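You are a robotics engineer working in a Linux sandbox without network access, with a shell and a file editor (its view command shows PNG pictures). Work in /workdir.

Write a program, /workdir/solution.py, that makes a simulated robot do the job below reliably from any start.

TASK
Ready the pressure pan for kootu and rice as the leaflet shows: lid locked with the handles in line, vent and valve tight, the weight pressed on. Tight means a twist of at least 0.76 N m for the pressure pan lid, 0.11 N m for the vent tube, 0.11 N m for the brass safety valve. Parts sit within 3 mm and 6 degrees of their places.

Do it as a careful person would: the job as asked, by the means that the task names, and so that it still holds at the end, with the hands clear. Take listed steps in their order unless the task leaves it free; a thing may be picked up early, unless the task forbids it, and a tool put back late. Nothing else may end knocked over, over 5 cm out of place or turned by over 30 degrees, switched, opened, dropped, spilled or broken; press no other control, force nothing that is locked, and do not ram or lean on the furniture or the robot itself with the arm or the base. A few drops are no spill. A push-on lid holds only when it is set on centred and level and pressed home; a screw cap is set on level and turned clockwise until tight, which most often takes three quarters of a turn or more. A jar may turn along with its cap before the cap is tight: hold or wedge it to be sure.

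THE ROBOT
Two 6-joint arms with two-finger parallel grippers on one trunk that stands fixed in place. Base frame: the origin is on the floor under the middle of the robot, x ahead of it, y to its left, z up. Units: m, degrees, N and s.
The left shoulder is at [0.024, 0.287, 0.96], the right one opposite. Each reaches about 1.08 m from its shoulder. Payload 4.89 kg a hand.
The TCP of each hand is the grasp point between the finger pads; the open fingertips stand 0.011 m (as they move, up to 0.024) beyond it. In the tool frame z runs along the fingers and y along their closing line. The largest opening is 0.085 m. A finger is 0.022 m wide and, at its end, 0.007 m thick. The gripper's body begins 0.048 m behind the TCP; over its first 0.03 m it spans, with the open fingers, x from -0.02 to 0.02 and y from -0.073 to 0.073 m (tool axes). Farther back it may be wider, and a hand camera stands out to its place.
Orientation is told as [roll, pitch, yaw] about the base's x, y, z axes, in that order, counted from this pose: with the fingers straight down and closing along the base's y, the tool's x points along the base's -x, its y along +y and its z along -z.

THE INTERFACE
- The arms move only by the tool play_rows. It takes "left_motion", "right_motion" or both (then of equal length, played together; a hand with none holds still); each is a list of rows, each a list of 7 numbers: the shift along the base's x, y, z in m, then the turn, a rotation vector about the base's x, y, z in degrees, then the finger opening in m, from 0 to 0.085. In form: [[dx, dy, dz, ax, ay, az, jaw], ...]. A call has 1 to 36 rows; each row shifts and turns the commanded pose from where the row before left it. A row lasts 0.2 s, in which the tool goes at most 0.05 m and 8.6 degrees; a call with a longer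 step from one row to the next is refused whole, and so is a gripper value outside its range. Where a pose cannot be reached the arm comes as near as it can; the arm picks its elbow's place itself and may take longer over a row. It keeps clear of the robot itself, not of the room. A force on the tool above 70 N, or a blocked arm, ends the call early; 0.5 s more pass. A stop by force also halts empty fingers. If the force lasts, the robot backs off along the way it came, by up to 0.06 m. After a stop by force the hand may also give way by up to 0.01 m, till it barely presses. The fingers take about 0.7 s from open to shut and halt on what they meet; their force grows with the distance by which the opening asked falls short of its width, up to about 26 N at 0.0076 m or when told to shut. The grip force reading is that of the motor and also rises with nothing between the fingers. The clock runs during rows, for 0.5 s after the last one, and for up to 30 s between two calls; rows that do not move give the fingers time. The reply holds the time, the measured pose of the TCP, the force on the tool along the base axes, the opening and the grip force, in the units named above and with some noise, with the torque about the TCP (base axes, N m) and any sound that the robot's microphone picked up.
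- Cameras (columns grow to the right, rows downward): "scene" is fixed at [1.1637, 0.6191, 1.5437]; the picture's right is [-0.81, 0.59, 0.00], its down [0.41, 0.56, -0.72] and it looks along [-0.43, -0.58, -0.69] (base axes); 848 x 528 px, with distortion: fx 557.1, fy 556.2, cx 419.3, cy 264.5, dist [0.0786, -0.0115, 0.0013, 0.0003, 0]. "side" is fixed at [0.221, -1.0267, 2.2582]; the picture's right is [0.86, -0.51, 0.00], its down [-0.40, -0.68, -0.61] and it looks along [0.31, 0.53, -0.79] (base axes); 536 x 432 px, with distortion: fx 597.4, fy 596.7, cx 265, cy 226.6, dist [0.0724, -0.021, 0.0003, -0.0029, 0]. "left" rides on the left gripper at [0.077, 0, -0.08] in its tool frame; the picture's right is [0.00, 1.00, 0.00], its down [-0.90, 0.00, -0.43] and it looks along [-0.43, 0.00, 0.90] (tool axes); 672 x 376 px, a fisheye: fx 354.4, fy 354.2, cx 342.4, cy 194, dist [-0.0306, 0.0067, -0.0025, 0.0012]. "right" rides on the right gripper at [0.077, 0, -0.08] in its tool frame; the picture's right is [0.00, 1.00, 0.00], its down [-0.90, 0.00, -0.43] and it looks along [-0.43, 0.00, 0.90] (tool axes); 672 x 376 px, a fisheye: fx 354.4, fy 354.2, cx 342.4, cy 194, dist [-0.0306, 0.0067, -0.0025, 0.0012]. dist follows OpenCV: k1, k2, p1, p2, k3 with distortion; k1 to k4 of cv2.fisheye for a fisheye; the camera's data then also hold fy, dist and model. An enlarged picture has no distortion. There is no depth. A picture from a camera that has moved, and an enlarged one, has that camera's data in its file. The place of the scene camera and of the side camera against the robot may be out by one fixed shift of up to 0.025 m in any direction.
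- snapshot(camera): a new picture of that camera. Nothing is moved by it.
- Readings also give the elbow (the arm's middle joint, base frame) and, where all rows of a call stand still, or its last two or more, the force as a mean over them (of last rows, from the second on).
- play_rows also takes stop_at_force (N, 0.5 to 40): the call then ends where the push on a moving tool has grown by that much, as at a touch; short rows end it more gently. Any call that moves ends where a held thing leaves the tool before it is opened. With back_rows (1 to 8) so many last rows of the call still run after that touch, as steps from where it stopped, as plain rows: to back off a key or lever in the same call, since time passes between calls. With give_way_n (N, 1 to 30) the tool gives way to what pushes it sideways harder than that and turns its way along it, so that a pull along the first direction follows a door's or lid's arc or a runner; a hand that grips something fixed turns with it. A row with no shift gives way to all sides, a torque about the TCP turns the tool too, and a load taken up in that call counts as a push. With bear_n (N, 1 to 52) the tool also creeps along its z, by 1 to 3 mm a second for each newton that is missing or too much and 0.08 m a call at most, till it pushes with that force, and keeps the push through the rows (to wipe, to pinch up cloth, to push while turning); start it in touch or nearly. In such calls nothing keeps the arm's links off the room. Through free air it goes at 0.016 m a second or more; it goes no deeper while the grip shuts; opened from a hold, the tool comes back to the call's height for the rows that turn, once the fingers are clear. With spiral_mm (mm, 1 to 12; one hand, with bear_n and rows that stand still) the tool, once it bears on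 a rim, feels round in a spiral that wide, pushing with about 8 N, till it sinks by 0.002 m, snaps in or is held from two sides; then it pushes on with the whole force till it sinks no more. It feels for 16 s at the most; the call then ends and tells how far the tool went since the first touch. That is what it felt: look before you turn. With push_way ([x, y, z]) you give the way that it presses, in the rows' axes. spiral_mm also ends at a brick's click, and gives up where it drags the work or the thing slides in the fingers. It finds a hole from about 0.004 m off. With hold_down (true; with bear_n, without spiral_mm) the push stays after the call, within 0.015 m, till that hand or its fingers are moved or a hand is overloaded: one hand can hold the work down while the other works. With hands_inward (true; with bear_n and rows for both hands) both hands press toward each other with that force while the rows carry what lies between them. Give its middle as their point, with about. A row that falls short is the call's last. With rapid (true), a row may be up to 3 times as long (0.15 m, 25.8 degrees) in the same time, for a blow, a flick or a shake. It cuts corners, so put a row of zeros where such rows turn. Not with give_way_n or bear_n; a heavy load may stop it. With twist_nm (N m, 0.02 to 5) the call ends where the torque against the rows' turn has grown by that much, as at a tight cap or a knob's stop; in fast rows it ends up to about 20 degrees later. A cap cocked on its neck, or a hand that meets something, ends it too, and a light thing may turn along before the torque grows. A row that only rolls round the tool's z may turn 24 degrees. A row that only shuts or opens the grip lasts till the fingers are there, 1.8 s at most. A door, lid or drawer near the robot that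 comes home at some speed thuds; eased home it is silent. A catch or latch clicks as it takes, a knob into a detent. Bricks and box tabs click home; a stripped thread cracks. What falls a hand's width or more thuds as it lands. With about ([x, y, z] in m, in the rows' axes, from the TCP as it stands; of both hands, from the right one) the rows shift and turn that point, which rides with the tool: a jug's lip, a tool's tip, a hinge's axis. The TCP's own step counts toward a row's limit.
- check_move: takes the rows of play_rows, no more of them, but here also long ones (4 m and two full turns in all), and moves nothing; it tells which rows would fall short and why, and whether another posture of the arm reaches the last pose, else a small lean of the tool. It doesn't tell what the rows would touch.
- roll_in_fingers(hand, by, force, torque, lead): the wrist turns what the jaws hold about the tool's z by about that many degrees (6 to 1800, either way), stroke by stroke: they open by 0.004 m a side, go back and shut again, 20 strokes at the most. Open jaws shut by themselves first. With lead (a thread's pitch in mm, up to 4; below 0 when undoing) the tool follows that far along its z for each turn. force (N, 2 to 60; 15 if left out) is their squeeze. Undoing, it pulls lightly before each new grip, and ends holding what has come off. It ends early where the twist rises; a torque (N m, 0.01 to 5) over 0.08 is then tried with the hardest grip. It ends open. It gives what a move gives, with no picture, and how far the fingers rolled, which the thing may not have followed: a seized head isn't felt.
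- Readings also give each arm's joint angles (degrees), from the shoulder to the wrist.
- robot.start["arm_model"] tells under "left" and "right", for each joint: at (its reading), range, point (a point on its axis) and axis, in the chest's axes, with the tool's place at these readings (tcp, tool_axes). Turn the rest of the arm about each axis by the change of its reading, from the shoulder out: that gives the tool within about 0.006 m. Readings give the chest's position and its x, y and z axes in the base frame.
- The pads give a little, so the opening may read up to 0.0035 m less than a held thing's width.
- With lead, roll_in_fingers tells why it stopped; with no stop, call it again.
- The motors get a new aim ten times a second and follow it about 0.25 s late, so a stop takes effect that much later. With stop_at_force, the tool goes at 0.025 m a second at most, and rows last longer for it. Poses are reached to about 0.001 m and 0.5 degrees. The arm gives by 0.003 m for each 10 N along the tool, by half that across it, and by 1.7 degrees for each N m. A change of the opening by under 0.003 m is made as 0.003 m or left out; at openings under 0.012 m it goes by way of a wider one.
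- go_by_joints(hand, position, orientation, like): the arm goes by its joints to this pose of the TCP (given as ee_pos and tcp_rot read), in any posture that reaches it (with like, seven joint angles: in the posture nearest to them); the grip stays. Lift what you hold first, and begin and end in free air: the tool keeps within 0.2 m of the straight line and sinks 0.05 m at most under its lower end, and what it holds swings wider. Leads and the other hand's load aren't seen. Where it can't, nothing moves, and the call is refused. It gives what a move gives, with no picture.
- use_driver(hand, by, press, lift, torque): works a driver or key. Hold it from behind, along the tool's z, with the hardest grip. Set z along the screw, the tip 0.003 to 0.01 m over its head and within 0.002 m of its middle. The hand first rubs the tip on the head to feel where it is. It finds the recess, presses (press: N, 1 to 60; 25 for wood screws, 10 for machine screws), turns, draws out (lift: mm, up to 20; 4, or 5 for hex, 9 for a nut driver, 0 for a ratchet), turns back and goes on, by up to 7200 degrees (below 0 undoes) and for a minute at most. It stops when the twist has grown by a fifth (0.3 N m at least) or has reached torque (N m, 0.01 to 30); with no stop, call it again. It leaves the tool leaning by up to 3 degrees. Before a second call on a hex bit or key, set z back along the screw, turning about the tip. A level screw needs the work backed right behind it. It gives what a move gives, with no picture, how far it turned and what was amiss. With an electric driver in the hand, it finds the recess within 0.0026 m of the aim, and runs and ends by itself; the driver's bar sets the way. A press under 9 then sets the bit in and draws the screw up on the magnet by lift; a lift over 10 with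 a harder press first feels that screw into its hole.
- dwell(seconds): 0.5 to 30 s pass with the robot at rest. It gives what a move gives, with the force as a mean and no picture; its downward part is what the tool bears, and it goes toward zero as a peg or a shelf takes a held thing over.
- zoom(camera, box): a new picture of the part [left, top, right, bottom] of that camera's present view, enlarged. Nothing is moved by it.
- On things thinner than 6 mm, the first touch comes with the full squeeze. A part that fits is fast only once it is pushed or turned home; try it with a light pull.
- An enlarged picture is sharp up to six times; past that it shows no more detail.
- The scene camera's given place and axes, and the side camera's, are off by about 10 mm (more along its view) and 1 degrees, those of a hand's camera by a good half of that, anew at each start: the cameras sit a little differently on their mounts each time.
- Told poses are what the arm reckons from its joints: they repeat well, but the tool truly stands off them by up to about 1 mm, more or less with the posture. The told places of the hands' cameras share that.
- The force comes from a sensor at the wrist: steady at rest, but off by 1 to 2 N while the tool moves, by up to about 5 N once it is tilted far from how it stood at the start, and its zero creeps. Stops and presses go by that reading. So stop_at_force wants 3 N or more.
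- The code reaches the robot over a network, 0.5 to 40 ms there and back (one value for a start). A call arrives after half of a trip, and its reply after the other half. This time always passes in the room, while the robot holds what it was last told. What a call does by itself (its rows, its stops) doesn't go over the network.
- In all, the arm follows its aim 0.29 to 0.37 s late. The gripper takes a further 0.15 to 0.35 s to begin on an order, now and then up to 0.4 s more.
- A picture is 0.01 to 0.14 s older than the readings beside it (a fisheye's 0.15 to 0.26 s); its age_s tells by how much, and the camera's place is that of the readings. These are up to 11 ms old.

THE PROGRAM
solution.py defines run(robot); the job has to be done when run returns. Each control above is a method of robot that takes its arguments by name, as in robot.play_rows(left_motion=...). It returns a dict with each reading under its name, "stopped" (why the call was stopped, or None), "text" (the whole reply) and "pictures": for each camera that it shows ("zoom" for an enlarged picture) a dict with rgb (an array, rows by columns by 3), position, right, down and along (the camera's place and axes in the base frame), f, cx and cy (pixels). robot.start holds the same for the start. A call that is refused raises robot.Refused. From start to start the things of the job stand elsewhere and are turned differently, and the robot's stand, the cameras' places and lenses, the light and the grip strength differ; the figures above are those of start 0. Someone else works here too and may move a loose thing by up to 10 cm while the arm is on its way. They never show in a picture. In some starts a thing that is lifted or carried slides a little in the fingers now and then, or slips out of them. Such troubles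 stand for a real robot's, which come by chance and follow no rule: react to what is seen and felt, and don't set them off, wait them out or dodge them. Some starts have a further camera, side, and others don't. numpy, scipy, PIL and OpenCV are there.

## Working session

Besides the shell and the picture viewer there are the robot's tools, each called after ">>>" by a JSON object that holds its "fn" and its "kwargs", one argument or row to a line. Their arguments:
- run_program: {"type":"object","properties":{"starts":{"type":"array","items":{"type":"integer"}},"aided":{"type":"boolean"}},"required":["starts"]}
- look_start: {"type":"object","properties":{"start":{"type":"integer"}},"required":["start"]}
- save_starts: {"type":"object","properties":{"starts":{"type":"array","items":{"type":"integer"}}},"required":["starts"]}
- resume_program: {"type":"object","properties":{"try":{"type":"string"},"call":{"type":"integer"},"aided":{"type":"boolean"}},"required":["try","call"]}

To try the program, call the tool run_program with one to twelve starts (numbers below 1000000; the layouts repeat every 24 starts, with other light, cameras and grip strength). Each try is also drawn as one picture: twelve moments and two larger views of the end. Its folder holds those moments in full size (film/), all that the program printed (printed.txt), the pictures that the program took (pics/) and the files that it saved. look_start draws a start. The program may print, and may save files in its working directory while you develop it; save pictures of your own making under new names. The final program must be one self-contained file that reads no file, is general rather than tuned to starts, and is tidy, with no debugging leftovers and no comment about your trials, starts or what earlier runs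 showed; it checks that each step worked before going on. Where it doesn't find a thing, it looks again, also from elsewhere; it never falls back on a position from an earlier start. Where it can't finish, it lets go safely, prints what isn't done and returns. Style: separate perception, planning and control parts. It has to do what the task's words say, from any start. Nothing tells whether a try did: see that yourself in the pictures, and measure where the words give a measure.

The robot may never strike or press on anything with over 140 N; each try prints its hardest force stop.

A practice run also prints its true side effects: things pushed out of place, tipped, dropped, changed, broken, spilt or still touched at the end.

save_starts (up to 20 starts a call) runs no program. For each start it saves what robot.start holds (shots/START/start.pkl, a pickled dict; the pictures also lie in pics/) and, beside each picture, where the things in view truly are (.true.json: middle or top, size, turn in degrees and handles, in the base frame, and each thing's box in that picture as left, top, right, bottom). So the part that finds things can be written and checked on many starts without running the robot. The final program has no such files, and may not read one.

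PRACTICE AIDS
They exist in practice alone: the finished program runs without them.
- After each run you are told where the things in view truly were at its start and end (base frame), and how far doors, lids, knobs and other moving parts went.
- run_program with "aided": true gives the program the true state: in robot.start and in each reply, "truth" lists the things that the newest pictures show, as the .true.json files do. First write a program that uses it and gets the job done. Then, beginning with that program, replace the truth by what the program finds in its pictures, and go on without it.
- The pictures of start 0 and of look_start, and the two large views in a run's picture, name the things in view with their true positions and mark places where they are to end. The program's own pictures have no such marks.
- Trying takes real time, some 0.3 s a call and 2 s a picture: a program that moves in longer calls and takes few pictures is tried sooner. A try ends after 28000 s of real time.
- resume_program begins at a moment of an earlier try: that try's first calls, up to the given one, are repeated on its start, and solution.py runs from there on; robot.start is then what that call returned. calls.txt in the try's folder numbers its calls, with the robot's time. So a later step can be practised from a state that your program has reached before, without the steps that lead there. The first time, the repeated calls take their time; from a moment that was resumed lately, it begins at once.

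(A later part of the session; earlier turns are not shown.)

```bash
cd /workdir && ls && wc -l src/*.py && cat build.py && cat src/6_task.py
```

```text
build.py
dev
last.sh
lg.sh
mont.py
pics
runs
shots
solution.py
src
src_017
src_024
src_030
start0
tmp
  137 src/1_geometry.py
  190 src/2_shapes.py
  387 src/3_perception.py
  221 src/4_planning.py
  139 src/5_control.py
  664 src/6_task.py
 1738 total
#!/usr/bin/env python3
"""build.py [final] [stop=N] [tries=N] [resume=RUN:STEP]"""
import sys,glob,pickle,base64
o=dict(a.split('=') if '=' in a else (a,1) for a in sys.argv[1:])
s=''.join(open(f).read().rstrip('\n')+'\n\n\n' for f in sorted(glob.glob('/workdir/src/*.py'))).rstrip('\n')+'\n'
if 'final' not in o:
    res=None
    if 'resume' in o:
        r,k=o['resume'].split(':'); a,_,b=r.partition('.'); d=sorted(glob.glob(f'/workdir/runs/{int(a):03d}_start{b or "*"}'))[0]
        c,st=pickle.load(open(d+'/dev.pkl','rb'))['states'][int(k)]; res=(int(o.get('from',k)),base64.b64encode(pickle.dumps(st)).decode(),c); print('resume',d.split('/')[-1],'call',c)
    s+=f"\nSPIED=[n for n in ('locate','refine','candidates','held_pose','resting_pose') if n in globals()]; STOP={o.get('stop',99)}; TRIES={o.get('tries',0)}; RESUME={res!r}\n"+open('/workdir/dev/hook.py').read()
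    if 'inject' in o: s+=open('/workdir/dev/%s.py'%('inject' if o['inject']==1 else o['inject'])).read()
open('/workdir/solution.py','w').write(s); compile(s,'s','exec')
# ======================================================================================
# The job
# ======================================================================================

LOOSE_THINGS = {"right": (TRIVET, RICE, CABBAGE, COVER),
                "left": (LID, RED_WASHER, VENT, BLACK_WASHER, VALVE, WEIGHT)}
LOOKOUTS = {"right": [(x, y, 1.08) for x, y in ((0.68, -0.24), (0.80, -0.42), (0.78, -0.05), (0.66, -0.46),
                                                (0.82, -0.24), (0.62, 0.0), (0.56, -0.3), (0.68, 0.12))],
            "left": [(x, y, 1.02) for x, y in ((0.66, 0.32), (0.66, 0.50), (0.66, 0.14), (0.80, 0.42),
                                               (0.80, 0.24), (0.55, 0.32), (0.70, -0.04))]}
PARKED = {"right": hand_pose((0.48, -0.40, 1.08)), "left": hand_pose((0.48, 0.42, 1.08))}
# distance (as a share of the usual one), yaw, slant, ahead, aside
CALIBRATION_VIEWS = ((1, 0, 0, 17, 0), (1, 85, 0, 12, 0), (1.5, 30, 0, 17, 20), (1, 0, 28, 17, 0),
                     (1.5, -30, 0, 32, -10), (1, -85, 0, 12, 0))
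LID_TWIST = 1.3                   # N m, against the 0.76 asked for
LID_START = 30.0                  # the angle between the handles at which the lid is set on
LID_RESTART = 46.0                # turned back out of the lugs, it runs free a while before they take again
NUT_TWISTS = (0.18, 0.18, 0.15, 0.13)       # N m, against the 0.11 asked for; a weak grip slips first
THREAD_LEAD = 1.25                # mm
STACK = {TRIVET: 0.005, RICE: 0.012, CABBAGE: 0.051, COVER: 0.090}      # feet above the pan's foot
BORNE_BY = {RICE: TRIVET, CABBAGE: RICE, COVER: CABBAGE}
NESTING = (CABBAGE, COVER)
TOLERANCE, ANGLE_TOLERANCE = 0.003, 6.0
WORK_YAW = 55.0                   # the left hand's yaw over the lid


class Job:
    def __init__(self, robot):
        self.robot = robot
        self.left, self.right = Hand(robot, "left"), Hand(robot, "right")
        self.known = {}           # where each thing was last seen
        self.taken = {}           # where each thing was last picked up
        self.misses = Counter()   # how often the fingers have failed to grip each thing
        self.regrips = Counter()  # how often each thing has slid so far that it was gripped anew
        self.placed = set()       # what has been let go of at its seat
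        self.stack = {}           # the poses of the things in the pan, in the pan's frame
        self.home = None          # where the pan stood before it was drawn near

    def steps(self):
        return [("the right hand's camera checked", self.right, lambda: self.get_ready(self.right, TRIVET)),
                ("the pan drawn within reach", self.right, self.draw_pan),
                ("the trivet in the pan", self.right, lambda: self.put_in_pan(TRIVET)),
                ("the rice pan on the trivet", self.right, lambda: self.put_in_pan(RICE)),
                ("the cabbage pan on the rice pan", self.right, lambda: self.put_in_pan(CABBAGE)),
                ("the cover on the cabbage pan", self.right, lambda: self.put_in_pan(COVER)),
                ("the left hand's camera checked", self.left, lambda: self.get_ready(self.left, RED_WASHER)),
                ("the pan held by its handle", self.right, self.steady_pan),
                ("the lid set on", self.left, self.put_lid),
                ("the lid locked", self.left, self.lock_lid),
                ("the red washer on its stud", self.left, lambda: self.put_washer(RED_WASHER, VENT_STUD)),
                ("the vent tube tight", self.left, lambda: self.screw_on(VENT, VENT_STUD)),
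                ("the black washer on its stud", self.left, lambda: self.put_washer(BLACK_WASHER, VALVE_STUD)),
                ("the safety valve tight", self.left, lambda: self.screw_on(VALVE, VALVE_STUD)),
                ("the weight pressed on", self.left, self.put_weight),
                ("the pan back in its place", self.right, self.return_pan)]

    # ---- moving and looking ----------------------------------------------------------

    def obstacles(self, but=None):
        return np.vstack([np.zeros((0, 4))] + [columns(shape, pose) for shape, pose in self.known.items()
                                                if shape is not but])

    def move(self, hand, goal, jaw=None, but=None):
        """Take a hand to a pose, over whatever lies between."""
        hand.jaw = hand.jaw if jaw is None else jaw
        hand.go(*route(hand.side, hand.pose, hand.wound, goal, hand.hull(), self.obstacles(but)))

    def move_near(self, hand, goal):
        """Take a hand to a pose for looking, or as near to it as is clear and within reach."""
        hand.jaw = hand.jaw if hand.holds else 0.085
        for _ in range(2):
            goal = within_reach(hand.side, clear_above(goal, hand.hull(), self.obstacles()), 0.012)
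        self.move(hand, goal)

    def view_of(self, hand, shape, pose, yaw=0.0, margin=0.012):
        """An enlarged view of a thing from nearly straight above."""
        middle = pose @ shape.pivot
        distance, ahead = (0.165, 5) if shape.small else (0.10 + 1.7 * shape.radius, 21)
        self.move_near(hand, viewing_pose(middle, distance, yaw, ahead=ahead))
        return hand.look(middle, shape.radius + margin)

    def may_lie_at(self, hand, shape, pose):
        """Whether a place on the table is worth a look: near the hand's reach and not taken by the pan."""
        under_pan = self.taken and apart(pose, self.known[PAN]) < PAN.radius
        return shape is PAN or (spare_reach(hand.side, pose.p) > -0.07 and not under_pan)

    def survey(self, hand, lookout, wanted):
        """Note where the loose things of a hand's side lie; gives the candidates for one of them."""
        self.move_near(hand, hand_pose(lookout))
        view, found = hand.look(), []
        for shape in dict.fromkeys((*LOOSE_THINGS[hand.side], PAN, wanted)):
            if shape is wanted or not (shape in self.known or shape is hand.holds):
                fits = [fit for fit in candidates(view, shape, shape.rest_z)
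                        if self.may_lie_at(hand, shape, fit.pose)]
                if fits and fits[0].merit > (0.35 if shape in self.known else 0.27):
                    self.known[shape] = fits[0].pose.at_height(shape.rest_z)
                if shape is wanted:
                    found = [fit for fit in fits[:2] if fit.merit > 0.12]
        return found

    def guesses(self, hand, shape):
        """Where a thing may lie: its last place, then what the lookouts show, clear sightings first."""
        lookouts, faint = list(LOOKOUTS[hand.side]), []
        if shape in self.known:
            x, y, _ = self.known[shape].p
            lookouts.insert(0, (x - 0.06, y, 1.02))
            if self.may_lie_at(hand, shape, self.known[shape]):
                yield self.known[shape]
        for lookout in lookouts:
            fits = self.survey(hand, lookout, shape)
            faint += [fit for fit in fits if fit.merit < 0.27]
            yield from (fit.pose for fit in fits if fit.merit >= 0.27)
        yield from (fit.pose for fit in sorted(faint, key=lambda fit: -fit.merit)[:8])

    def find(self, hand, shape):
        """A close view of a thing and its pose in it; the thing is searched for where need be."""
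        for guess in self.guesses(hand, shape):
            guess, yaw = levelled(shape, guess).at_height(shape.rest_z), 0.0
            if shape in GRIPS:
                guess = self.handiest(hand, shape, guess)
                yaw = np.clip(upright(guess @ GRIPS[shape].tool).yaw, -YAW_LIMIT, YAW_LIMIT)
            view = self.view_of(hand, shape, guess, yaw, 0.02)
            if hand.calibrated:
                fit = resting_pose(view, shape, guess)
            else:
                fit = locate(view, shape, guess, 0.018, 6, ASKEW, span(0.028, 0.007))
            if fit.sure:
                self.known[shape] = fit.pose
                return view, fit.pose
        raise Trouble(f"the {shape.name} was not found")

    def get_ready(self, hand, shape):
        """Learn how a hand's camera sits on its mount, from views of one thing."""
        other = self.left if hand is self.right else self.right
        self.move(other, PARKED[other.side])
        hand.correction, sightings, misfit = Pose([0, 0, 0]), [], 0.0
        _, pose = self.find(hand, shape)
        for share, *angles in CALIBRATION_VIEWS:
            middle = pose.at_height(shape.rest_z) @ shape.pivot
            self.move_near(hand, viewing_pose(middle, share * (0.15 + shape.radius), *angles))
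            view = hand.look(middle, shape.radius + 0.025)
            fit = locate(view, shape, pose, 0.028, 0, ASKEW, span(0.007, 0.007))
            if fit.sure:
                sightings.append((view, fit))
                hand.correction, pose, misfit = calibrate(sightings, shape)
        if len(sightings) < len(CALIBRATION_VIEWS) - 1:
            raise Trouble(f"the {shape.name} was not seen well enough")
        if misfit > 0.0006:
            raise Trouble(f"the views of the {shape.name} do not agree")
        hand.calibrated, self.known[shape] = True, pose

    # ---- picking and carrying --------------------------------------------------------

    def handiest(self, hand, shape, pose):
        """The pose by which to grip a thing; after a failed grip, the hand comes from another side."""
        yaw = (0, 90, 45, -45, -90)[self.misses[shape] % 5]
        return best_turn(hand.side, shape, pose, self.obstacles(shape), yaw)

    def pick(self, hand, shape):
        grip = GRIPS[shape]
        above, pose = self.find(hand, shape)
        pose, leans = self.handiest(hand, shape, pose), pose.tilt > 1.5
        tool = pose @ grip.tool
        hover = max(grip.hover, 0.008 - headroom(tool @ hand_hull(grip.opening), self.obstacles(shape), 0))
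        self.move(hand, tool.raised(hover), grip.opening, but=shape)
        near = self.look_at_grip(hand, shape, pose)
        freedom = LOOSE if leans else UPRIGHT
        pose = refine([above, near], shape, pose, freedom, 0.0012 / near.pixel_size(pose.p)).pose
        if not locate(near, shape, pose, 0.0015, 0, freedom).good:
            raise Trouble(f"the {shape.name} is no longer where it was seen")
        self.taken[shape] = pose if leans else levelled(shape, pose)
        self.misses[shape] += 1
        self.grasp(hand, shape, self.taken[shape])
        self.misses[shape] -= 1
        hand.rise(0.025)

    def grasp(self, hand, shape, pose):
        """Come down on a thing from right above it, and grip it."""
        grip = GRIPS[shape]
        tool = pose @ grip.tool
        if hand.lower_to(tool):
            if hand.pose.p[2] > tool.p[2] + 0.003:
                raise Trouble(f"the fingers met something on the way to the {shape.name}")
            hand.rise(0.002)
        hand.shut(shape, pose, grip.width)
        hand.load.p[1] = grip.tool.inverse().p[1]       # the closing fingers centre it
        del self.known[shape]
        self.placed.discard(shape)

    @staticmethod
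    def look_at_grip(hand, shape, pose):
        if shape.small:
            return hand.look(pose @ shape.pivot, 0.012 + max(shape.radius, 0.45 * shape.height))
        return hand.look()

    def see_load(self, hand, view):
        """Measure how the held thing sits in the fingers, and leave it out of later fits in that view."""
        shape, expected = hand.holds, hand.pose @ hand.load
        fit = held_pose(view, shape, expected, hand.pose @ GRIPS[shape].pinch, GRIPS[shape].sag)
        if not fit.good:
            raise Trouble(f"the {shape.name} is not seen well in the fingers")
        hand.load = hand.pose.inverse() @ fit.pose
        slid = max(norm(fit.pose.p - expected.p) / (0.004 if shape.small else 0.009),
                   (hand.width - hand.held_width) / 0.0011)
        if slid > 1 + self.regrips[shape] / 2:
            self.regrips[shape] += 1
            raise Trouble(f"the {shape.name} has slid in the fingers")
        view.block(shape, fit.pose)

    def set_down(self, hand, seat, slack=0.003, force=4.0):
        """Lower the held thing onto its seat, and make sure that it got there."""
        tool = seat @ hand.load.inverse()
        hand.go(tool.at_height(hand.pose.p[2]))
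        if not hand.lower_to(tool.raised(0.009), force + 1):
            hand.lower_to(tool.raised(-0.006), force, 0.0015)
        if hand.pose.p[2] > tool.p[2] + slack:
            raise Trouble(f"the {hand.holds.name} caught on its way down")

    def leave(self, hand, seat):
        shape = hand.holds
        hand.open(GRIPS[shape].release)
        self.known[shape] = seat
        self.placed.add(shape)

    def put_back(self, hand):
        """Set the held thing down where it was picked up."""
        shape, place = hand.holds, self.taken[hand.holds]
        self.move(hand, place.raised(0.025) @ hand.load.inverse())
        self.set_down(hand, place, 0.02)
        hand.open(GRIPS[shape].opening)
        self.known[shape] = place
        hand.rise(GRIPS[shape].hover)

    # ---- the pan ---------------------------------------------------------------------

    def find_pan(self, hand):
        view, pose = self.find(hand, PAN)
        self.known[PAN] = on_table(PAN, refine([view], PAN, pose, UPRIGHT).pose, view.camera.p)
        return view, self.known[PAN]

    def see_pan(self, view):
        """The pan's pose as a view shows it; it must still stand where it was found."""
        fit = locate(view, PAN, self.known[PAN], 0.006, 2, UPRIGHT)
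        if not fit.good or apart(fit.pose, self.known[PAN]) > 0.004:
            raise Trouble("the pan is no longer where it was seen")
        return levelled(PAN, fit.pose)

    def hold_pan(self):
< truncated lines 286-380 >
...proud = self.stack[shape], self.stands_proud(shape)
        misses = [proud / TOLERANCE, 1.2 * self.known[shape].tilt / ANGLE_TOLERANCE]
        if shape in NESTING:
            misses.append(0.9 if proud > 0.00045 else 0.0)
        else:
            misses.append(apart(pose, self.support_of(shape)) / TOLERANCE)
        if shape is not CABBAGE:        # which is centred along with its cover
            misses.append(norm(pose.p[:2]) / TOLERANCE)
        if shape is TRIVET:
            misses.append(abs(wrap(pose.yaw, 180)) / ANGLE_TOLERANCE)
        return max(misses)

    def put_in_pan(self, shape):
        there = False
        if shape in self.taken:
            elsewhere = shape in self.known and apart(self.known[shape], self.known[PAN]) > 0.14
            self.draw_pan()
            there = not elsewhere and self.is_in_pan(shape)
        if not there:
            self.carry_into_pan(shape)
            there = self.is_in_pan(shape)
        for allowed in (0.7, 0.75, 0.85, 1.0):
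            if not there:
                raise Trouble(f"the {shape.name} is not seen in the pan")
            if self.miss_in_pan(shape) < allowed:
                return
            self.correct_in_pan(shape)
            there = self.is_in_pan(shape)
        raise Trouble(f"the {shape.name} does not sit in its place")

    def carry_into_pan(self, shape):
        """An inner pan goes in far side first: the hand is too wide to follow it straight down."""
        hand, seat = self.right, self.seat_in_pan(shape)
        self.pick(hand, shape)
        self.move(hand, seat.at_height(TABLE_Z + PAN.height + 0.018) @ hand.load.inverse())
        view = hand.look()
        self.see_load(hand, view)
        self.see_pan(view)
        if shape is RICE:
            tool = dipped(seat, 13.0, 0.023) @ hand.load.inverse()
            hand.go(tool.raised(PAN.height))
            if hand.lower_to(tool.raised(0.009), 5):
                raise Trouble("the rice pan caught on its way down")
            hand.lower_to(tool, 3, 0.0015)
        elif shape is CABBAGE:
            sag = Pose(UP, FINGERS_DOWN @ hand.load.R).tilt
            self.set_down(hand, dipped(seat, max(2.0, sag), 0.008), 0.007, 5.5)
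        else:
            self.set_down(hand, seat, 0.007)
        self.leave_in_pan(seat)

    def leave_in_pan(self, seat):
        """Let go and back out. The snug cover is first pressed home, then centred with what it is on."""
        hand = self.right
        if hand.holds is COVER:
            hand.lower_to(hand.pose.p[2] - 0.018, 14, 0.001)
            hand.feel((self.known[PAN].p - seat.p) * [1, 1, 0], 9, 0.001)
        self.leave(hand, seat)
        out = hand.pose.at_height(TABLE_Z + 0.15)
        hand.go(hand.pose @ Pose(-UP * 0.02), out, stride=0.015)
        hand.go(within_reach(hand.side, hand_pose(out.p + UP * 0.01, upright(out).yaw)))

    def correct_in_pan(self, shape):
        """Shift a thing to its seat; one that rides on a rim is taken out and put in afresh."""
        hand, lying, seat = self.right, self.known[shape], self.seat_in_pan(shape)
        if shape is RICE:
            return self.nudge_rice()
        self.grasp_in_pan(shape)
        if shape is TRIVET:
            tool = seat @ hand.load.inverse()
            hand.go(hand.pose.raised(0.0035), tool.at_height(hand.pose.p[2] + 0.0035))
            hand.lower_to(tool, 3, 0.0015)
            self.leave_in_pan(seat)
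        elif shape is COVER and lying.tilt < 3 and self.stands_proud(shape) < 0.0015:
            self.leave_in_pan(lying)
        else:
            hand.go(hand.pose.raised(PAN.height + 0.004 - STACK[shape]), stride=0.006)
            self.put_back(hand)
            self.put_in_pan(BORNE_BY[shape])
            self.carry_into_pan(shape)

    def grasp_in_pan(self, shape):
        hand, grip, pose = self.right, GRIPS[shape], self.known[shape]
        if not shape.period:
            pose = pose @ level_pose([0, 0, 0], self.seat_in_pan(shape).yaw - pose.yaw)
        pose = as_gripped(grip, pose)
        pose = pose.shifted(room_in_pan(self.known[PAN], pose @ grip.tool))
        if shape is CABBAGE:
            pose = leaning_in(pose)
        self.move(hand, (pose @ grip.tool).at_height(TABLE_Z + 0.16), grip.release)
        self.grasp(hand, shape, pose)

    def nudge_rice(self):
        """Push the rice pan to its seat with the shut fingers, from inside its wall."""
        hand, rice = self.right, self.known[RICE]
        miss = (self.seat_in_pan(RICE).p - levelled(RICE, rice).p) * [1, 1, 0]
        tool, way = nudging_pose(rice, unit(miss))
        over_pan = hand_pose(rice.at_height(TABLE_Z + 0.16).p, upright(tool).yaw)
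        self.move(hand, over_pan, 0.0)
        hand.go(tool.raised(0.025), stride=0.015)
        if not hand.lower_to(tool):
            hand.feel(unit(miss) * way + miss, 9, 0.001)
            hand.go(tool, stride=0.005)
        hand.go(tool.raised(0.025), over_pan, stride=0.015)

    # ---- the lid ---------------------------------------------------------------------

    def put_lid(self):
        hand = self.left
        if LID not in self.placed:
            _, pan = self.find_pan(hand)
            self.pick(hand, LID)
            seat = pan @ level_pose(UP * LID_FOOT, LID_START)
            self.move(hand, seat.raised(0.022) @ hand.load.inverse())
            self.see_load(hand, hand.look())
            self.set_down(hand, seat)
            self.placed.add(LID)
            self.known[LID] = seat
            hand.swivel(seat.p, -10, bear_n=10)
            self.leave(hand, hand.pose @ hand.load)
            hand.rise(0.03)
        self.see_lid()

    def see_lid(self, yaw=0.0):
        hand, guess = self.left, self.known[LID]
        view = self.view_of(hand, LID, guess, yaw)
        pose = turned_by_edges(view, LID, locate(view, LID, guess, 0.006, 4, UPRIGHT).pose, 30)
        fit = locate(view, LID, pose, 0.003, 1.5, UPRIGHT)
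        if not fit.good or fit.pose.p[2] > TABLE_Z + LID_FOOT + 0.005:
            raise Trouble("the lid is not seen down on the pan")
        self.known[LID] = levelled(LID, fit.pose).at_height(TABLE_Z + LID_FOOT)
        return self.known[LID]

    def between_handles(self, lid):
        return wrap(lid.yaw - self.known[PAN].yaw)

    def lock_lid(self):
        """Turn the lid home; if it comes tight off the line, undo it and begin from farther back."""
        self.see_lid()
        start = None
        for allowed in (3.5, 4.5, ANGLE_TOLERANCE):
            twist = self.turn_lid(start)
            between = self.between_handles(self.see_lid(WORK_YAW))
            if abs(between) < allowed:
                return print(f"The lid is locked with {twist:.2f} N m, {between:.1f} degrees off the line.")
            start = LID_RESTART if start is None else np.clip(start - between, LID_START, 2 * LID_START)
        raise Trouble("the handles are not in line")

    def turn_lid(self, start):
        """Turn the lid by its handle, first back to an angle if one is given; gives the twist reached."""
        hand, grip, lid = self.left, LID_HANDLE_GRIP, self.known[LID]
        tool = lid @ grip.tool
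        self.move(hand, tool.raised(grip.hover), grip.opening)
        if hand.lower_to(tool):
            raise Trouble("the fingers met something on the way to the lid's handle")
        hand.rest(3)
        free_force, twists = hand.force, [0.0]
        hand.shut(LID, lid, grip.width)
        if start is not None:
            hand.swivel(lid.p, start - self.between_handles(lid))
        while np.mean(twists[-2:]) < LID_TWIST:
            between = self.between_handles(hand.pose @ hand.load)
            step = 0.6 if abs(between) < 4 or twists[-1] > 0.65 else 1.8
            if twists[-1] >= LID_TWIST:
                hand.rest(3)
            elif between < -21 or len(twists) > 120 or hand.swivel(lid.p, -step):
                raise Trouble("the lid does not come tight")
            twists.append(hand.twist_about(lid.p, free_force))
            self.known[LID] = hand.pose @ hand.load
        hand.open(grip.release)
        hand.rise(grip.hover)
        return np.mean(twists[-2:])

    # ---- the fittings on the lid -----------------------------------------------------

    def measure(self, shape, guess):
        """The pose of a fitting on the lid, from two views with the empty left hand."""
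        hand = self.left
        above = self.view_of(hand, shape, guess, WORK_YAW)
        first = locate(above, shape, guess, 0.005, 30, UPRIGHT).pose.at_height(guess.p[2])
        middle = first @ shape.pivot
        self.move_near(hand, viewing_pose(middle, 0.165, WORK_YAW, ahead=33))
        aslant = self.look_at_grip(hand, shape, first)
        fit = max((refine([above, aslant], shape, first.raised(z), UPRIGHT, 0.001 / aslant.pixel_size(middle))
                   for z in (0.0, 0.003, 0.006)), key=lambda fit: fit.edges)
        if not fit.good:
            self.placed.discard(shape)
            raise Trouble(f"the {shape.name} is not seen on the lid")
        self.known[shape] = level_pose(fit.pose.p, WORK_YAW)
        return self.known[shape]

    def slip_over(self, shape, top, depth):
        """Lower a small part over the top of a stud or tube, by that depth at most."""
        hand = self.left
        self.pick(hand, shape)
        for spiral in (2, 3, 4):
            self.move(hand, top.raised(0.018) @ hand.load.inverse())
            self.see_load(hand, self.look_at_grip(hand, shape, hand.pose @ hand.load))
            tool = top @ hand.load.inverse()
            hand.go(tool.raised(0.003), stride=0.01)
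            hand.settle(tool)
            hand.lower_to(tool.p[2] - depth, 3, max(0.001, depth / 15))
            enough = 0.0035
            if tool.p[2] - hand.pose.p[2] < enough:
                if "sank" in str(hand.rest(5, bear_n=5, spiral_mm=spiral)):
                    enough = 0.002
            if tool.p[2] - hand.pose.p[2] >= enough:
                return self.leave(hand, hand.pose @ hand.load)
            hand.rise(0.012)
        raise Trouble(f"the {shape.name} does not go on")

    def put_washer(self, washer, stud):
        hand = self.left
        if washer not in self.placed:
            seat = self.measure(stud, self.known[LID] @ Pose(SEATS[stud]))
            self.slip_over(washer, seat.raised(stud.height), 0.005)
            hand.rise(0.03)
        seat = self.known[stud]
        fit = locate(self.view_of(hand, washer, seat, WORK_YAW), washer, seat, 0.004, 0, LOOSE)
        if not fit.good or apart(fit.pose, seat) > 0.002:
            self.placed.discard(washer)
            raise Trouble(f"the {washer.name} does not lie around its stud")

    def screw_on(self, nut, stud):
        hand, grip, seat = self.left, GRIPS[nut], self.known[stud]
        if nut in self.placed:
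            self.move(hand, (self.known[nut] @ grip.tool).raised(grip.hover), grip.release, but=nut)
            if hand.lower_to(self.known[nut] @ grip.tool):
                raise Trouble(f"the fingers met something on the way to the {nut.name}")
            hand.call("roll_in_fingers", hand=hand.side, by=-240, force=30, lead=-THREAD_LEAD)
        else:
            self.slip_over(nut, seat.raised(stud.height), 0.008)
            hand.settle(seat)
        for twist in NUT_TWISTS:
            reply = hand.call("roll_in_fingers", hand=hand.side, by=1800, force=30, torque=twist,
                              lead=THREAD_LEAD)
            if reply["stopped"]:
                break
        hand.rise(nut.height + 0.01)
        gap = self.measure(nut, seat.raised(0.002)).p[2] - seat.p[2] - 0.002
        if "torque" not in str(reply["stopped"]) or gap > TOLERANCE:
            raise Trouble(f"the {nut.name} does not come tight")
        print(f"The {nut.name} is down on its washer and holds {twist} N m.")

    def put_weight(self):
        hand, vent = self.left, self.known[VENT]
        seat = vent.raised(WEIGHT_FOOT)
        if WEIGHT not in self.placed:
            hand.heard = ""
            self.slip_over(WEIGHT, vent.raised(VENT.height), 0.028)
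        tool = hand_pose(seat.p + UP * (WEIGHT.height + fingertip(0)), WORK_YAW)
        self.move(hand, tool.raised(0.02))
        hand.open(0.0)
        hand.touch_down(0.023)
        for push in (10, 20, 30, 40, 51):
            if "snap" not in hand.heard:
                hand.rest(7, bear_n=push)
        home = "snap" in hand.heard or hand.pose.p[2] < tool.p[2] + 0.0007
        hand.rise(0.03)
        if not home:
            raise Trouble("the weight does not snap on")

    # ---- when a step fails -----------------------------------------------------------

    def recover(self, hand):
        """Empty a hand and get it clear after a mishap, so that the step can be tried afresh."""
        if hand.holds in GRIPS and hand.holds not in self.placed:
            try:
                hand.rise(0.03)
                return self.put_back(hand)
            except Trouble as trouble:
                print(f"Trouble: {trouble}.")
                if hand.holds:
                    hand.lower_to(TABLE_Z)
        if hand.jaw == 0:
            hand.open(min(0.085, max(hand.width + 0.009, 0.0125)))
        with suppress(Trouble):
            hand.rise(0.04)

    def note_slip(self, shape, pose):
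        """A lost thing is looked for first right below where it left the fingers."""
        self.known[shape] = levelled(shape, pose).at_height(shape.rest_z)
        if shape is LID and apart(pose, self.known[PAN]) < 0.03:
            self.known[LID] = self.known[LID].at_height(TABLE_Z + LID_FOOT)
            self.placed.add(LID)

    def attempt(self, hand, step, tries=6):
        """Try a step till it works; a slip, which tells nothing about the step, counts for less."""
        while True:
            try:
                return step()
            except Trouble as trouble:
                print(f"Trouble: {trouble}.")
                if isinstance(trouble, Slip):
                    self.note_slip(trouble.shape, trouble.pose)
                self.recover(hand)
                tries -= 0.5 if isinstance(trouble, Slip) else 1
                if tries <= 0:
                    raise

    def stand_down(self):
        """Let go of everything safely and take the hands away."""
        actions = [lambda hand=hand: self.recover(hand) for hand in (self.left, self.right)
                   if hand.holds in GRIPS]
        for action in (*actions, self.return_pan):
            try:
                action()
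            except (Trouble, self.robot.Refused) as trouble:
                print(f"Trouble: {trouble}.")


def run(robot):
    job = Job(robot)
    steps = job.steps()
    for done, (_, hand, step) in enumerate(steps):
        try:
            job.attempt(hand, step)
        except (Trouble, robot.Refused) as trouble:
            job.stand_down()
            print(f"Stopped, since {trouble}. Not done: {'; '.join(s[0] for s in steps[done:])}.")
            return
    print("The pressure pan is ready.")
```

```bash
cd /workdir && sed -n 240,350p src/6_task.py
```

```text
    def see_pan(self, view):
        """The pan's pose as a view shows it; it must still stand where it was found."""
        fit = locate(view, PAN, self.known[PAN], 0.006, 2, UPRIGHT)
        if not fit.good or apart(fit.pose, self.known[PAN]) > 0.004:
            raise Trouble("the pan is no longer where it was seen")
        return levelled(PAN, fit.pose)

    def hold_pan(self):
        hand = self.right
        _, pan = self.find_pan(hand)
        self.move(hand, (pan @ PAN_HANDLE_TOOL).raised(0.06), 0.06)
        view = hand.look()
        if view.brightness(pan @ HANDLE_END) > 0.6 * view.brightness(pan @ BESIDE_HANDLE_END):
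            raise Trouble("the pan is no longer where it was seen")
        if hand.lower_to(pan @ PAN_HANDLE_TOOL, 6):
            raise Trouble("the fingers met something on the way to the pan's handle")
        hand.shut(PAN, pan, PAN_HANDLE_WIDTH)

    def slide_pan(self, goal):
        """Slide the held pan over the table, and let go of it."""
        hand = self.right
        hand.go(hand.pose.shifted((goal.p - (hand.pose @ hand.load).p) * [1, 1, 0]), stride=0.012)
        self.known[PAN] = (hand.pose @ hand.load).at_height(TABLE_Z)
        hand.open(0.06)
        hand.go(hand.pose.raised(0.09))

    def overlook_pan(self):
        """A view of the table before the pan; it also tells at which of the six lugs the handle is."""
        hand = self.right
        _, pan = self.find_pan(hand)
        self.move_near(hand, viewing_pose(pan.p - [0.17, 0, 0], 0.42, ahead=22))
        view = hand.look()
        turned = turned_by_marks(view, PAN, pan)
        if abs(wrap(turned.yaw - pan.yaw)) > 10:
            self.known[PAN] = turned
            self.find_pan(hand)
        return view

    def draw_pan(self):
        view = self.overlook_pan()
        hand, pan = self.right, self.known[PAN]
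        if reach_lacking(pan) < 0.004:
            return
        places = grid(pan.p[0] + np.arange(-0.42, 0.1, 0.004), pan.p[1] + span(0.26, 0.004), [TRAY_Z])
        goal = work_place(pan, places, *table_map(view, places))
        if apart(goal, pan) > 0.004:
            self.hold_pan()
            self.home = self.home or self.known[PAN]
            self.slide_pan(goal)
            _, pan = self.find_pan(hand)
        if reach_lacking(pan) > 0.008:
            raise Trouble("the pan does not stand within reach of both hands")

    def steady_pan(self):
        self.draw_pan()
        self.hold_pan()

    def return_pan(self):
        hand = self.right
        self.move(self.left, PARKED["left"], 0.085)
        if hand.holds is PAN:
            self.slide_pan(self.home or self.known[PAN])
        self.move(hand, PARKED["right"], 0.085)

    # ---- what goes into the pan ------------------------------------------------------

    def support_of(self, shape):
        """The pose, in the pan's frame, of what a thing in the pan rests on."""
        return self.stack[BORNE_BY[shape]] if shape in BORNE_BY else Pose([0, 0, 0])

    def seat_in_pan(self, shape):
        """A thing's pose at its seat, with its gripped side turned to the right hand.

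        What doesn't nest goes halfway between the middle of what bears it and that of the pan.
        """
        offset = self.support_of(shape).p * [1, 1, 0] * (1.0 if shape in NESTING else 0.5)
        return self.known[PAN] @ level_pose(offset + UP * STACK[shape], 180)

    def is_in_pan(self, shape):
        """Look for a thing in the pan, and note how it sits there."""
        hand = self.right
        aslant, pan = self.find_pan(hand)
        mouth = pan @ PAN.pivot
        for distance, yaw in ((0.25, -110), (0.28, -65)):
            self.move_near(hand, viewing_pose(mouth, distance, yaw, -18, 18))
            above = hand.look(mouth, PAN.radius + 0.008)
            fit = locate(above, shape, self.seat_in_pan(shape), 0.012, 8, UPRIGHT, (0.0, 0.004))
            if fit.sure and fit.edges > 0.6:        # the other round things in there match in part
                pose, around = fit.pose, self.see_pan(above)
                if shape in NESTING:
                    pose = leaning_pose([aslant, above], shape, pose)
                    around = levelled(PAN, refine([aslant, above], PAN, around, UPRIGHT).pose)
                self.stack[shape] = around.inverse() @ levelled(shape, pose)
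                self.known[shape] = pan @ around.inverse() @ pose
                return True
        return False

    def stands_proud(self, shape):
        return self.stack[shape].p[2] - STACK[shape]

    def miss_in_pan(self, shape):
        """How far a thing sits from its seat, as a share of what is allowed."""
        pose, proud = self.stack[shape], self.stands_proud(shape)
        misses = [proud / TOLERANCE, 1.2 * self.known[shape].tilt / ANGLE_TOLERANCE]
        if shape in NESTING:
            misses.append(0.9 if proud > 0.00045 else 0.0)
        else:
            misses.append(apart(pose, self.support_of(shape)) / TOLERANCE)
        if shape is not CABBAGE:        # which is centred along with its cover
            misses.append(norm(pose.p[:2]) / TOLERANCE)
```

```bash
cd /workdir && cat src/2_shapes.py; cat tmp/tr.py
```

```text
# ======================================================================================
# The shapes of the things: each in its own frame, z up from its foot, x along its handle
# ======================================================================================

TABLE_Z = 0.740
TRAY_Z = 0.744


class Ring:
    """A level circular edge.

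    side: keep only the half near (1) or far from (-1) the eye; gap: the angle left out at a handle.
    """

    def __init__(self, radius, z, x=0.0, y=0.0, side=0, count=None, gap=0.0):
        self.radius, self.middle, self.side = radius, vec(x, y, z), side
        self.round = x == 0 and y == 0 and side <= 0
        count = count or int(np.clip(radius * 4000, 16, 120))
        angles = np.radians(gap / 2 + (np.arange(count) + 0.5) * (360 - gap) / count)
        self.outward = np.c_[np.cos(angles), np.sin(angles), np.zeros(count)]

    def samples(self, eye):
        outward = self.outward[self.side * (self.outward @ (eye - self.middle) - self.radius) >= 0]
        return self.middle + self.radius * outward, np.cross(UP, outward)


class Flanks:
    """The two outlines of an upright cylinder."""

    round = False

    def __init__(self, radius, low, high, x=0.0):
        self.radius, self.x = radius, x
        self.heights = np.linspace(low, high, max(4, int((high - low) / 0.0025)))

    def samples(self, eye):
        bearing = np.arctan2(eye[1], eye[0] - self.x)
        spread = np.arccos(min(1.0, self.radius / np.hypot(eye[0] - self.x, eye[1])))
        points = np.array([[self.x + self.radius * np.cos(a), self.radius * np.sin(a), z]
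                           for a in (bearing - spread, bearing + spread) for z in self.heights])
        return points, np.tile(UP, (len(points), 1))


class Line:
    """Straight edges through a row of corners."""

    round = False

    def __init__(self, corners, spacing=0.004):
        corners = np.array(corners, float)
        points, tangents = [], []
        for a, b in zip(corners[:-1], corners[1:]):
            count = max(2, int(norm(b - a) / spacing))
            points += [a + (b - a) * (k + 1) / (count + 1) for k in range(count)]
            tangents += [unit(b - a)] * count
        self.fixed = np.array(points), np.array(tangents)

    def samples(self, eye):
        return self.fixed


def polar(radius, angle, z):
    return turn_z(angle) @ vec(radius, 0, z)


def circlet(radius, z, count=8):
    return np.array([polar(radius, 360 * k / count, z) for k in range(count)])


def mirrored(corners):
    return [Line(corners), Line(np.array(corners) * [1, -1, 1])]


class Shape:
    """What a thing looks like.

    edges: its sharp edges; colours: (colour, points) that hold however it is turned about z;
    marks: the same for points that turn with it; period: the turn after which it looks alike;
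    columns: upright cylinders (x, radius, top) that hold it.
    """

    def __init__(self, name, radius, height, edges, colours=(), marks=(), period=0,
                 rest_z=TRAY_Z, pivot_z=None, columns=None):
        self.name, self.radius, self.height, self.edges = name, radius, height, edges
        self.colours = [(colour, np.array(points, float)) for colour, points in colours]
        self.marks = [(colour, np.array(points, float)) for colour, points in marks]
        self.period, self.rest_z, self.small = period, rest_z, radius < 0.03
        self.columns = columns or [(0, radius, height)]
        self.pivot = vec(0, 0, height / 2 if pivot_z is None else pivot_z)

    def samples(self, eye, round_only=False):
        found = [edge.samples(eye) for edge in self.edges if edge.round or not round_only]
        return np.concatenate([f[0] for f in found]), np.concatenate([f[1] for f in found])


def pan_shape():
    z, edges = 0.112, [Ring(0.0841, 0.112)]
    for lug in range(0, 360, 60):
        edges += [Line([polar(0.0968, lug + a, z) for a in np.linspace(-15.4, 8.6, 7)]),
                  Line([polar(0.0898, lug + a, z) for a in np.linspace(12, 41, 7)]),
                  Line([polar(0.0968, lug + 8.6, z), polar(0.0898, lug + 11.4, z)], 0.0012),
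                  Line([polar(0.0968, lug - 15.4, z), polar(0.0898, lug - 18.4, z)], 0.0012)]
    handle = [(x, y, 0.106) for x in np.linspace(0.115, 0.215, 6) for y in (-0.009, 0.009)]
    return Shape("pressure pan", 0.097, z, edges, [("plain", circlet(0.087, z, 12))],
                 [("black", handle)], period=360, rest_z=TABLE_Z, pivot_z=z,
                 columns=[(0, 0.097, z)] + [(x, 0.02, 0.108) for x in np.linspace(0.11, 0.215, 6)])


def trivet_shape():
    z, edges = 0.007, [Ring(0.0788, 0.0068), Ring(0.0635, 0.0068, count=40)]
    for radius, count in ((0.016, 6), (0.033, 12), (0.050, 18)):
        edges += [Ring(0.0036, z, x, y, count=8) for x, y, _ in circlet(radius, z, count)]
    grips = [(x, y, 0.095) for x in (-0.072, 0.072) for y in (-0.006, 0, 0.006)]
    return Shape("trivet", 0.079, 0.100, edges, [("plain", circlet(0.073, z, 12))],
                 [("black", grips)], period=180, pivot_z=z)


def inner_pan_shape(name, colour):
    food = np.vstack([circlet(0.028, 0.031, 5), circlet(0.046, 0.031, 11)])
    return Shape(name, 0.066, 0.044, [Ring(0.0662, 0.0436), Ring(0.0643, 0.0442)],
                 [(colour, food), ("not spot", circlet(0.004, 0.025, 5))], pivot_z=0.044)


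def stud_edges(boss, stud, top, x=0.0, z=0.0):
    return [Ring(boss, z, x), Flanks(stud, z + 0.003, z + top - 0.002, x),
            Ring(stud - 0.0009, z + top, x)]


VENT_SEAT = vec(0, 0, 0.0378)
VALVE_SEAT = vec(-0.050, 0, 0.036)


def lid_shape():
    edges = [Ring(0.0996, 0.0123, gap=32)]
    edges += stud_edges(0.0118, 0.004, 0.0118, VENT_SEAT[0], VENT_SEAT[2])
    edges += stud_edges(0.0134, 0.005, 0.0116, VALVE_SEAT[0], VALVE_SEAT[2])
    edges += mirrored([(0.082, 0.0246, 0.030), (0.099, 0.0241, 0.0298), (0.118, 0.0199, 0.029),
                       (0.136, 0.0172, 0.0283), (0.162, 0.0145, 0.026)])
    handle = [(x, y, 0.028) for x in np.linspace(0.09, 0.21, 6) for y in (-0.009, 0.009)]
    return Shape("lid", 0.101, 0.050, edges, [("plain", circlet(0.088, 0.015, 12))],
                 [("black", handle)], period=360,
                 columns=[(0, 0.101, 0.020), (0, 0.078, 0.038), (0, 0.006, 0.05), (-0.05, 0.006, 0.05)]
                 + [(x, 0.022, 0.032) for x in np.linspace(0.1, 0.215, 6)])


def washer_edges(outer, inner):
    return [Ring(outer, 0.0005, side=1), Ring(outer, 0.0015, side=-1),
            Ring(inner, 0.0015, side=1, count=24), Ring(inner, 0.0005, side=-1, count=24)]


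def washer_shape(name, colour, outer, inner):
    return Shape(name, outer, 0.002, washer_edges(outer, inner),
                 [(colour, circlet((outer + inner) / 2, 0.002)),
                  ("not " + colour, np.vstack([circlet(outer + 0.004, 0.002), circlet(0, 0.002)]))],
                 rest_z=0.753)


def vent_shape():
    edges = [Ring(0.003, 0.042, count=24), Ring(0.0013, 0.042), Flanks(0.0046, 0.015, 0.038),
             Line([polar(0.0099, a, 0.013) for a in range(0, 361, 60)], 0.0012)]
    top = np.vstack([circlet(0.0068, 0.013), circlet(0.002, 0.042, 3)])
    return Shape("vent tube", 0.0098, 0.042, edges,
                 [("steel", top), ("not steel", circlet(0.017, 0.013))], period=60)


PAN = pan_shape()
TRIVET = trivet_shape()
RICE = inner_pan_shape("rice pan", "grey")
CABBAGE = inner_pan_shape("cabbage pan", "green")
COVER = Shape("cover", 0.067, 0.023, [Ring(0.0669, 0.006, side=-1), Ring(0.0087, 0.021, side=-1)],
              [("black", circlet(0.004, 0.023, 5)), ("plain", circlet(0.058, 0.007, 12))], pivot_z=0.007)
LID = lid_shape()
RED_WASHER = washer_shape("red washer", "red", 0.01096, 0.0043)
BLACK_WASHER = washer_shape("black washer", "black", 0.01296, 0.0053)
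VENT = vent_shape()
VALVE = Shape("safety valve", 0.0125, 0.016,
              [Ring(0.00292, 0.0158, count=40), Ring(0.0123, 0.0132), Ring(0.0122, 0.004, side=1)],
              [("brass", circlet(0.0075, 0.015)), ("not brass", circlet(0.019, 0.012))])
WEIGHT = Shape("weight", 0.0115, 0.046,
               [Ring(0.0108, 0.0444), Ring(0.0109, 0.0271, side=1), Ring(0.0109, 0.025, side=1),
                Flanks(0.011, 0.032, 0.044), Flanks(0.0113, 0.002, 0.024)],
               [("black", np.vstack([circlet(0.007, 0.046), circlet(0, 0.046)])),
                ("not black", circlet(0.019, 0.040))])
VENT_STUD = Shape("vent stud", 0.012, 0.012, stud_edges(0.0118, 0.004, 0.0118))
VALVE_STUD = Shape("valve stud", 0.0135, 0.012, stud_edges(0.0134, 0.005, 0.0116))
HANDLE_END = grid([0.232], span(0.008, 0.004), [0.096, 0.100, 0.104])
BESIDE_HANDLE_END = grid([0.232], [-0.027, -0.023, 0.023, 0.027], [0.096, 0.100, 0.104])
SEATS = {VENT_STUD: VENT_SEAT, VALVE_STUD: VALVE_SEAT}


import sys; sys.path.insert(0,'dev')
from off import *
from multiprocessing import Pool
def mk(xi,xo,y,z):
    edges=[Line([(s*xi,-y,z),(s*xo,-y,z),(s*xo,y,z),(s*xi,y,z)],0.0012) for s in (1,-1)]
    return Shape('tops',0.079,0.1,edges,(),TRIVET.marks,period=180,pivot_z=0.1)
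V=[(0.069,0.075,0.011,0.098),(0.069,0.0745,0.011,0.098),(0.069,0.0755,0.011,0.098)]
def job(d):
    r=d[6:8]+'.'+d.split('start')[1]; out=[]
    for f in load(r):
        if f['who']=='is_in_pan' and f['shape'] in('TRIVET','RICE') and f['e']>.6:
            v=views(f)[0]; g=f['guess'].at_height(.745)
            for k,p in enumerate(V):
                t0=time.time(); fit=locate(v,mk(*p),g,0.006,6,UPRIGHT)
                out.append((r,f['shape'],k,(fit.pose.p-f['pose'].p)*1e3,wrap(fit.pose.yaw-f['pose'].yaw,180),fit.edges,fit.colours,time.time()-t0))
    return out
R=sum(Pool(6).map(job,sorted(glob.glob('runs/03[2569]*'))),[])
for k in range(len(V)):
    A=np.array([[*x[3],*x[4:]] for x in R if x[1]=='TRIVET' and x[2]==k]); print(k,len(A),A.mean(0),A.std(0),A.min(0),A.max(0))
    A=np.array([[*x[3],*x[4:]] for x in R if x[1]=='RICE' and x[2]==k]); print('  rice',len(A),A.mean(0),A.std(0),A.min(0),A.max(0))
for x in R:
    if x[1]=='RICE' and x[2]==0 and x[0][:2]=='35': print(x[0],-x[3][:2],end='; ')
```

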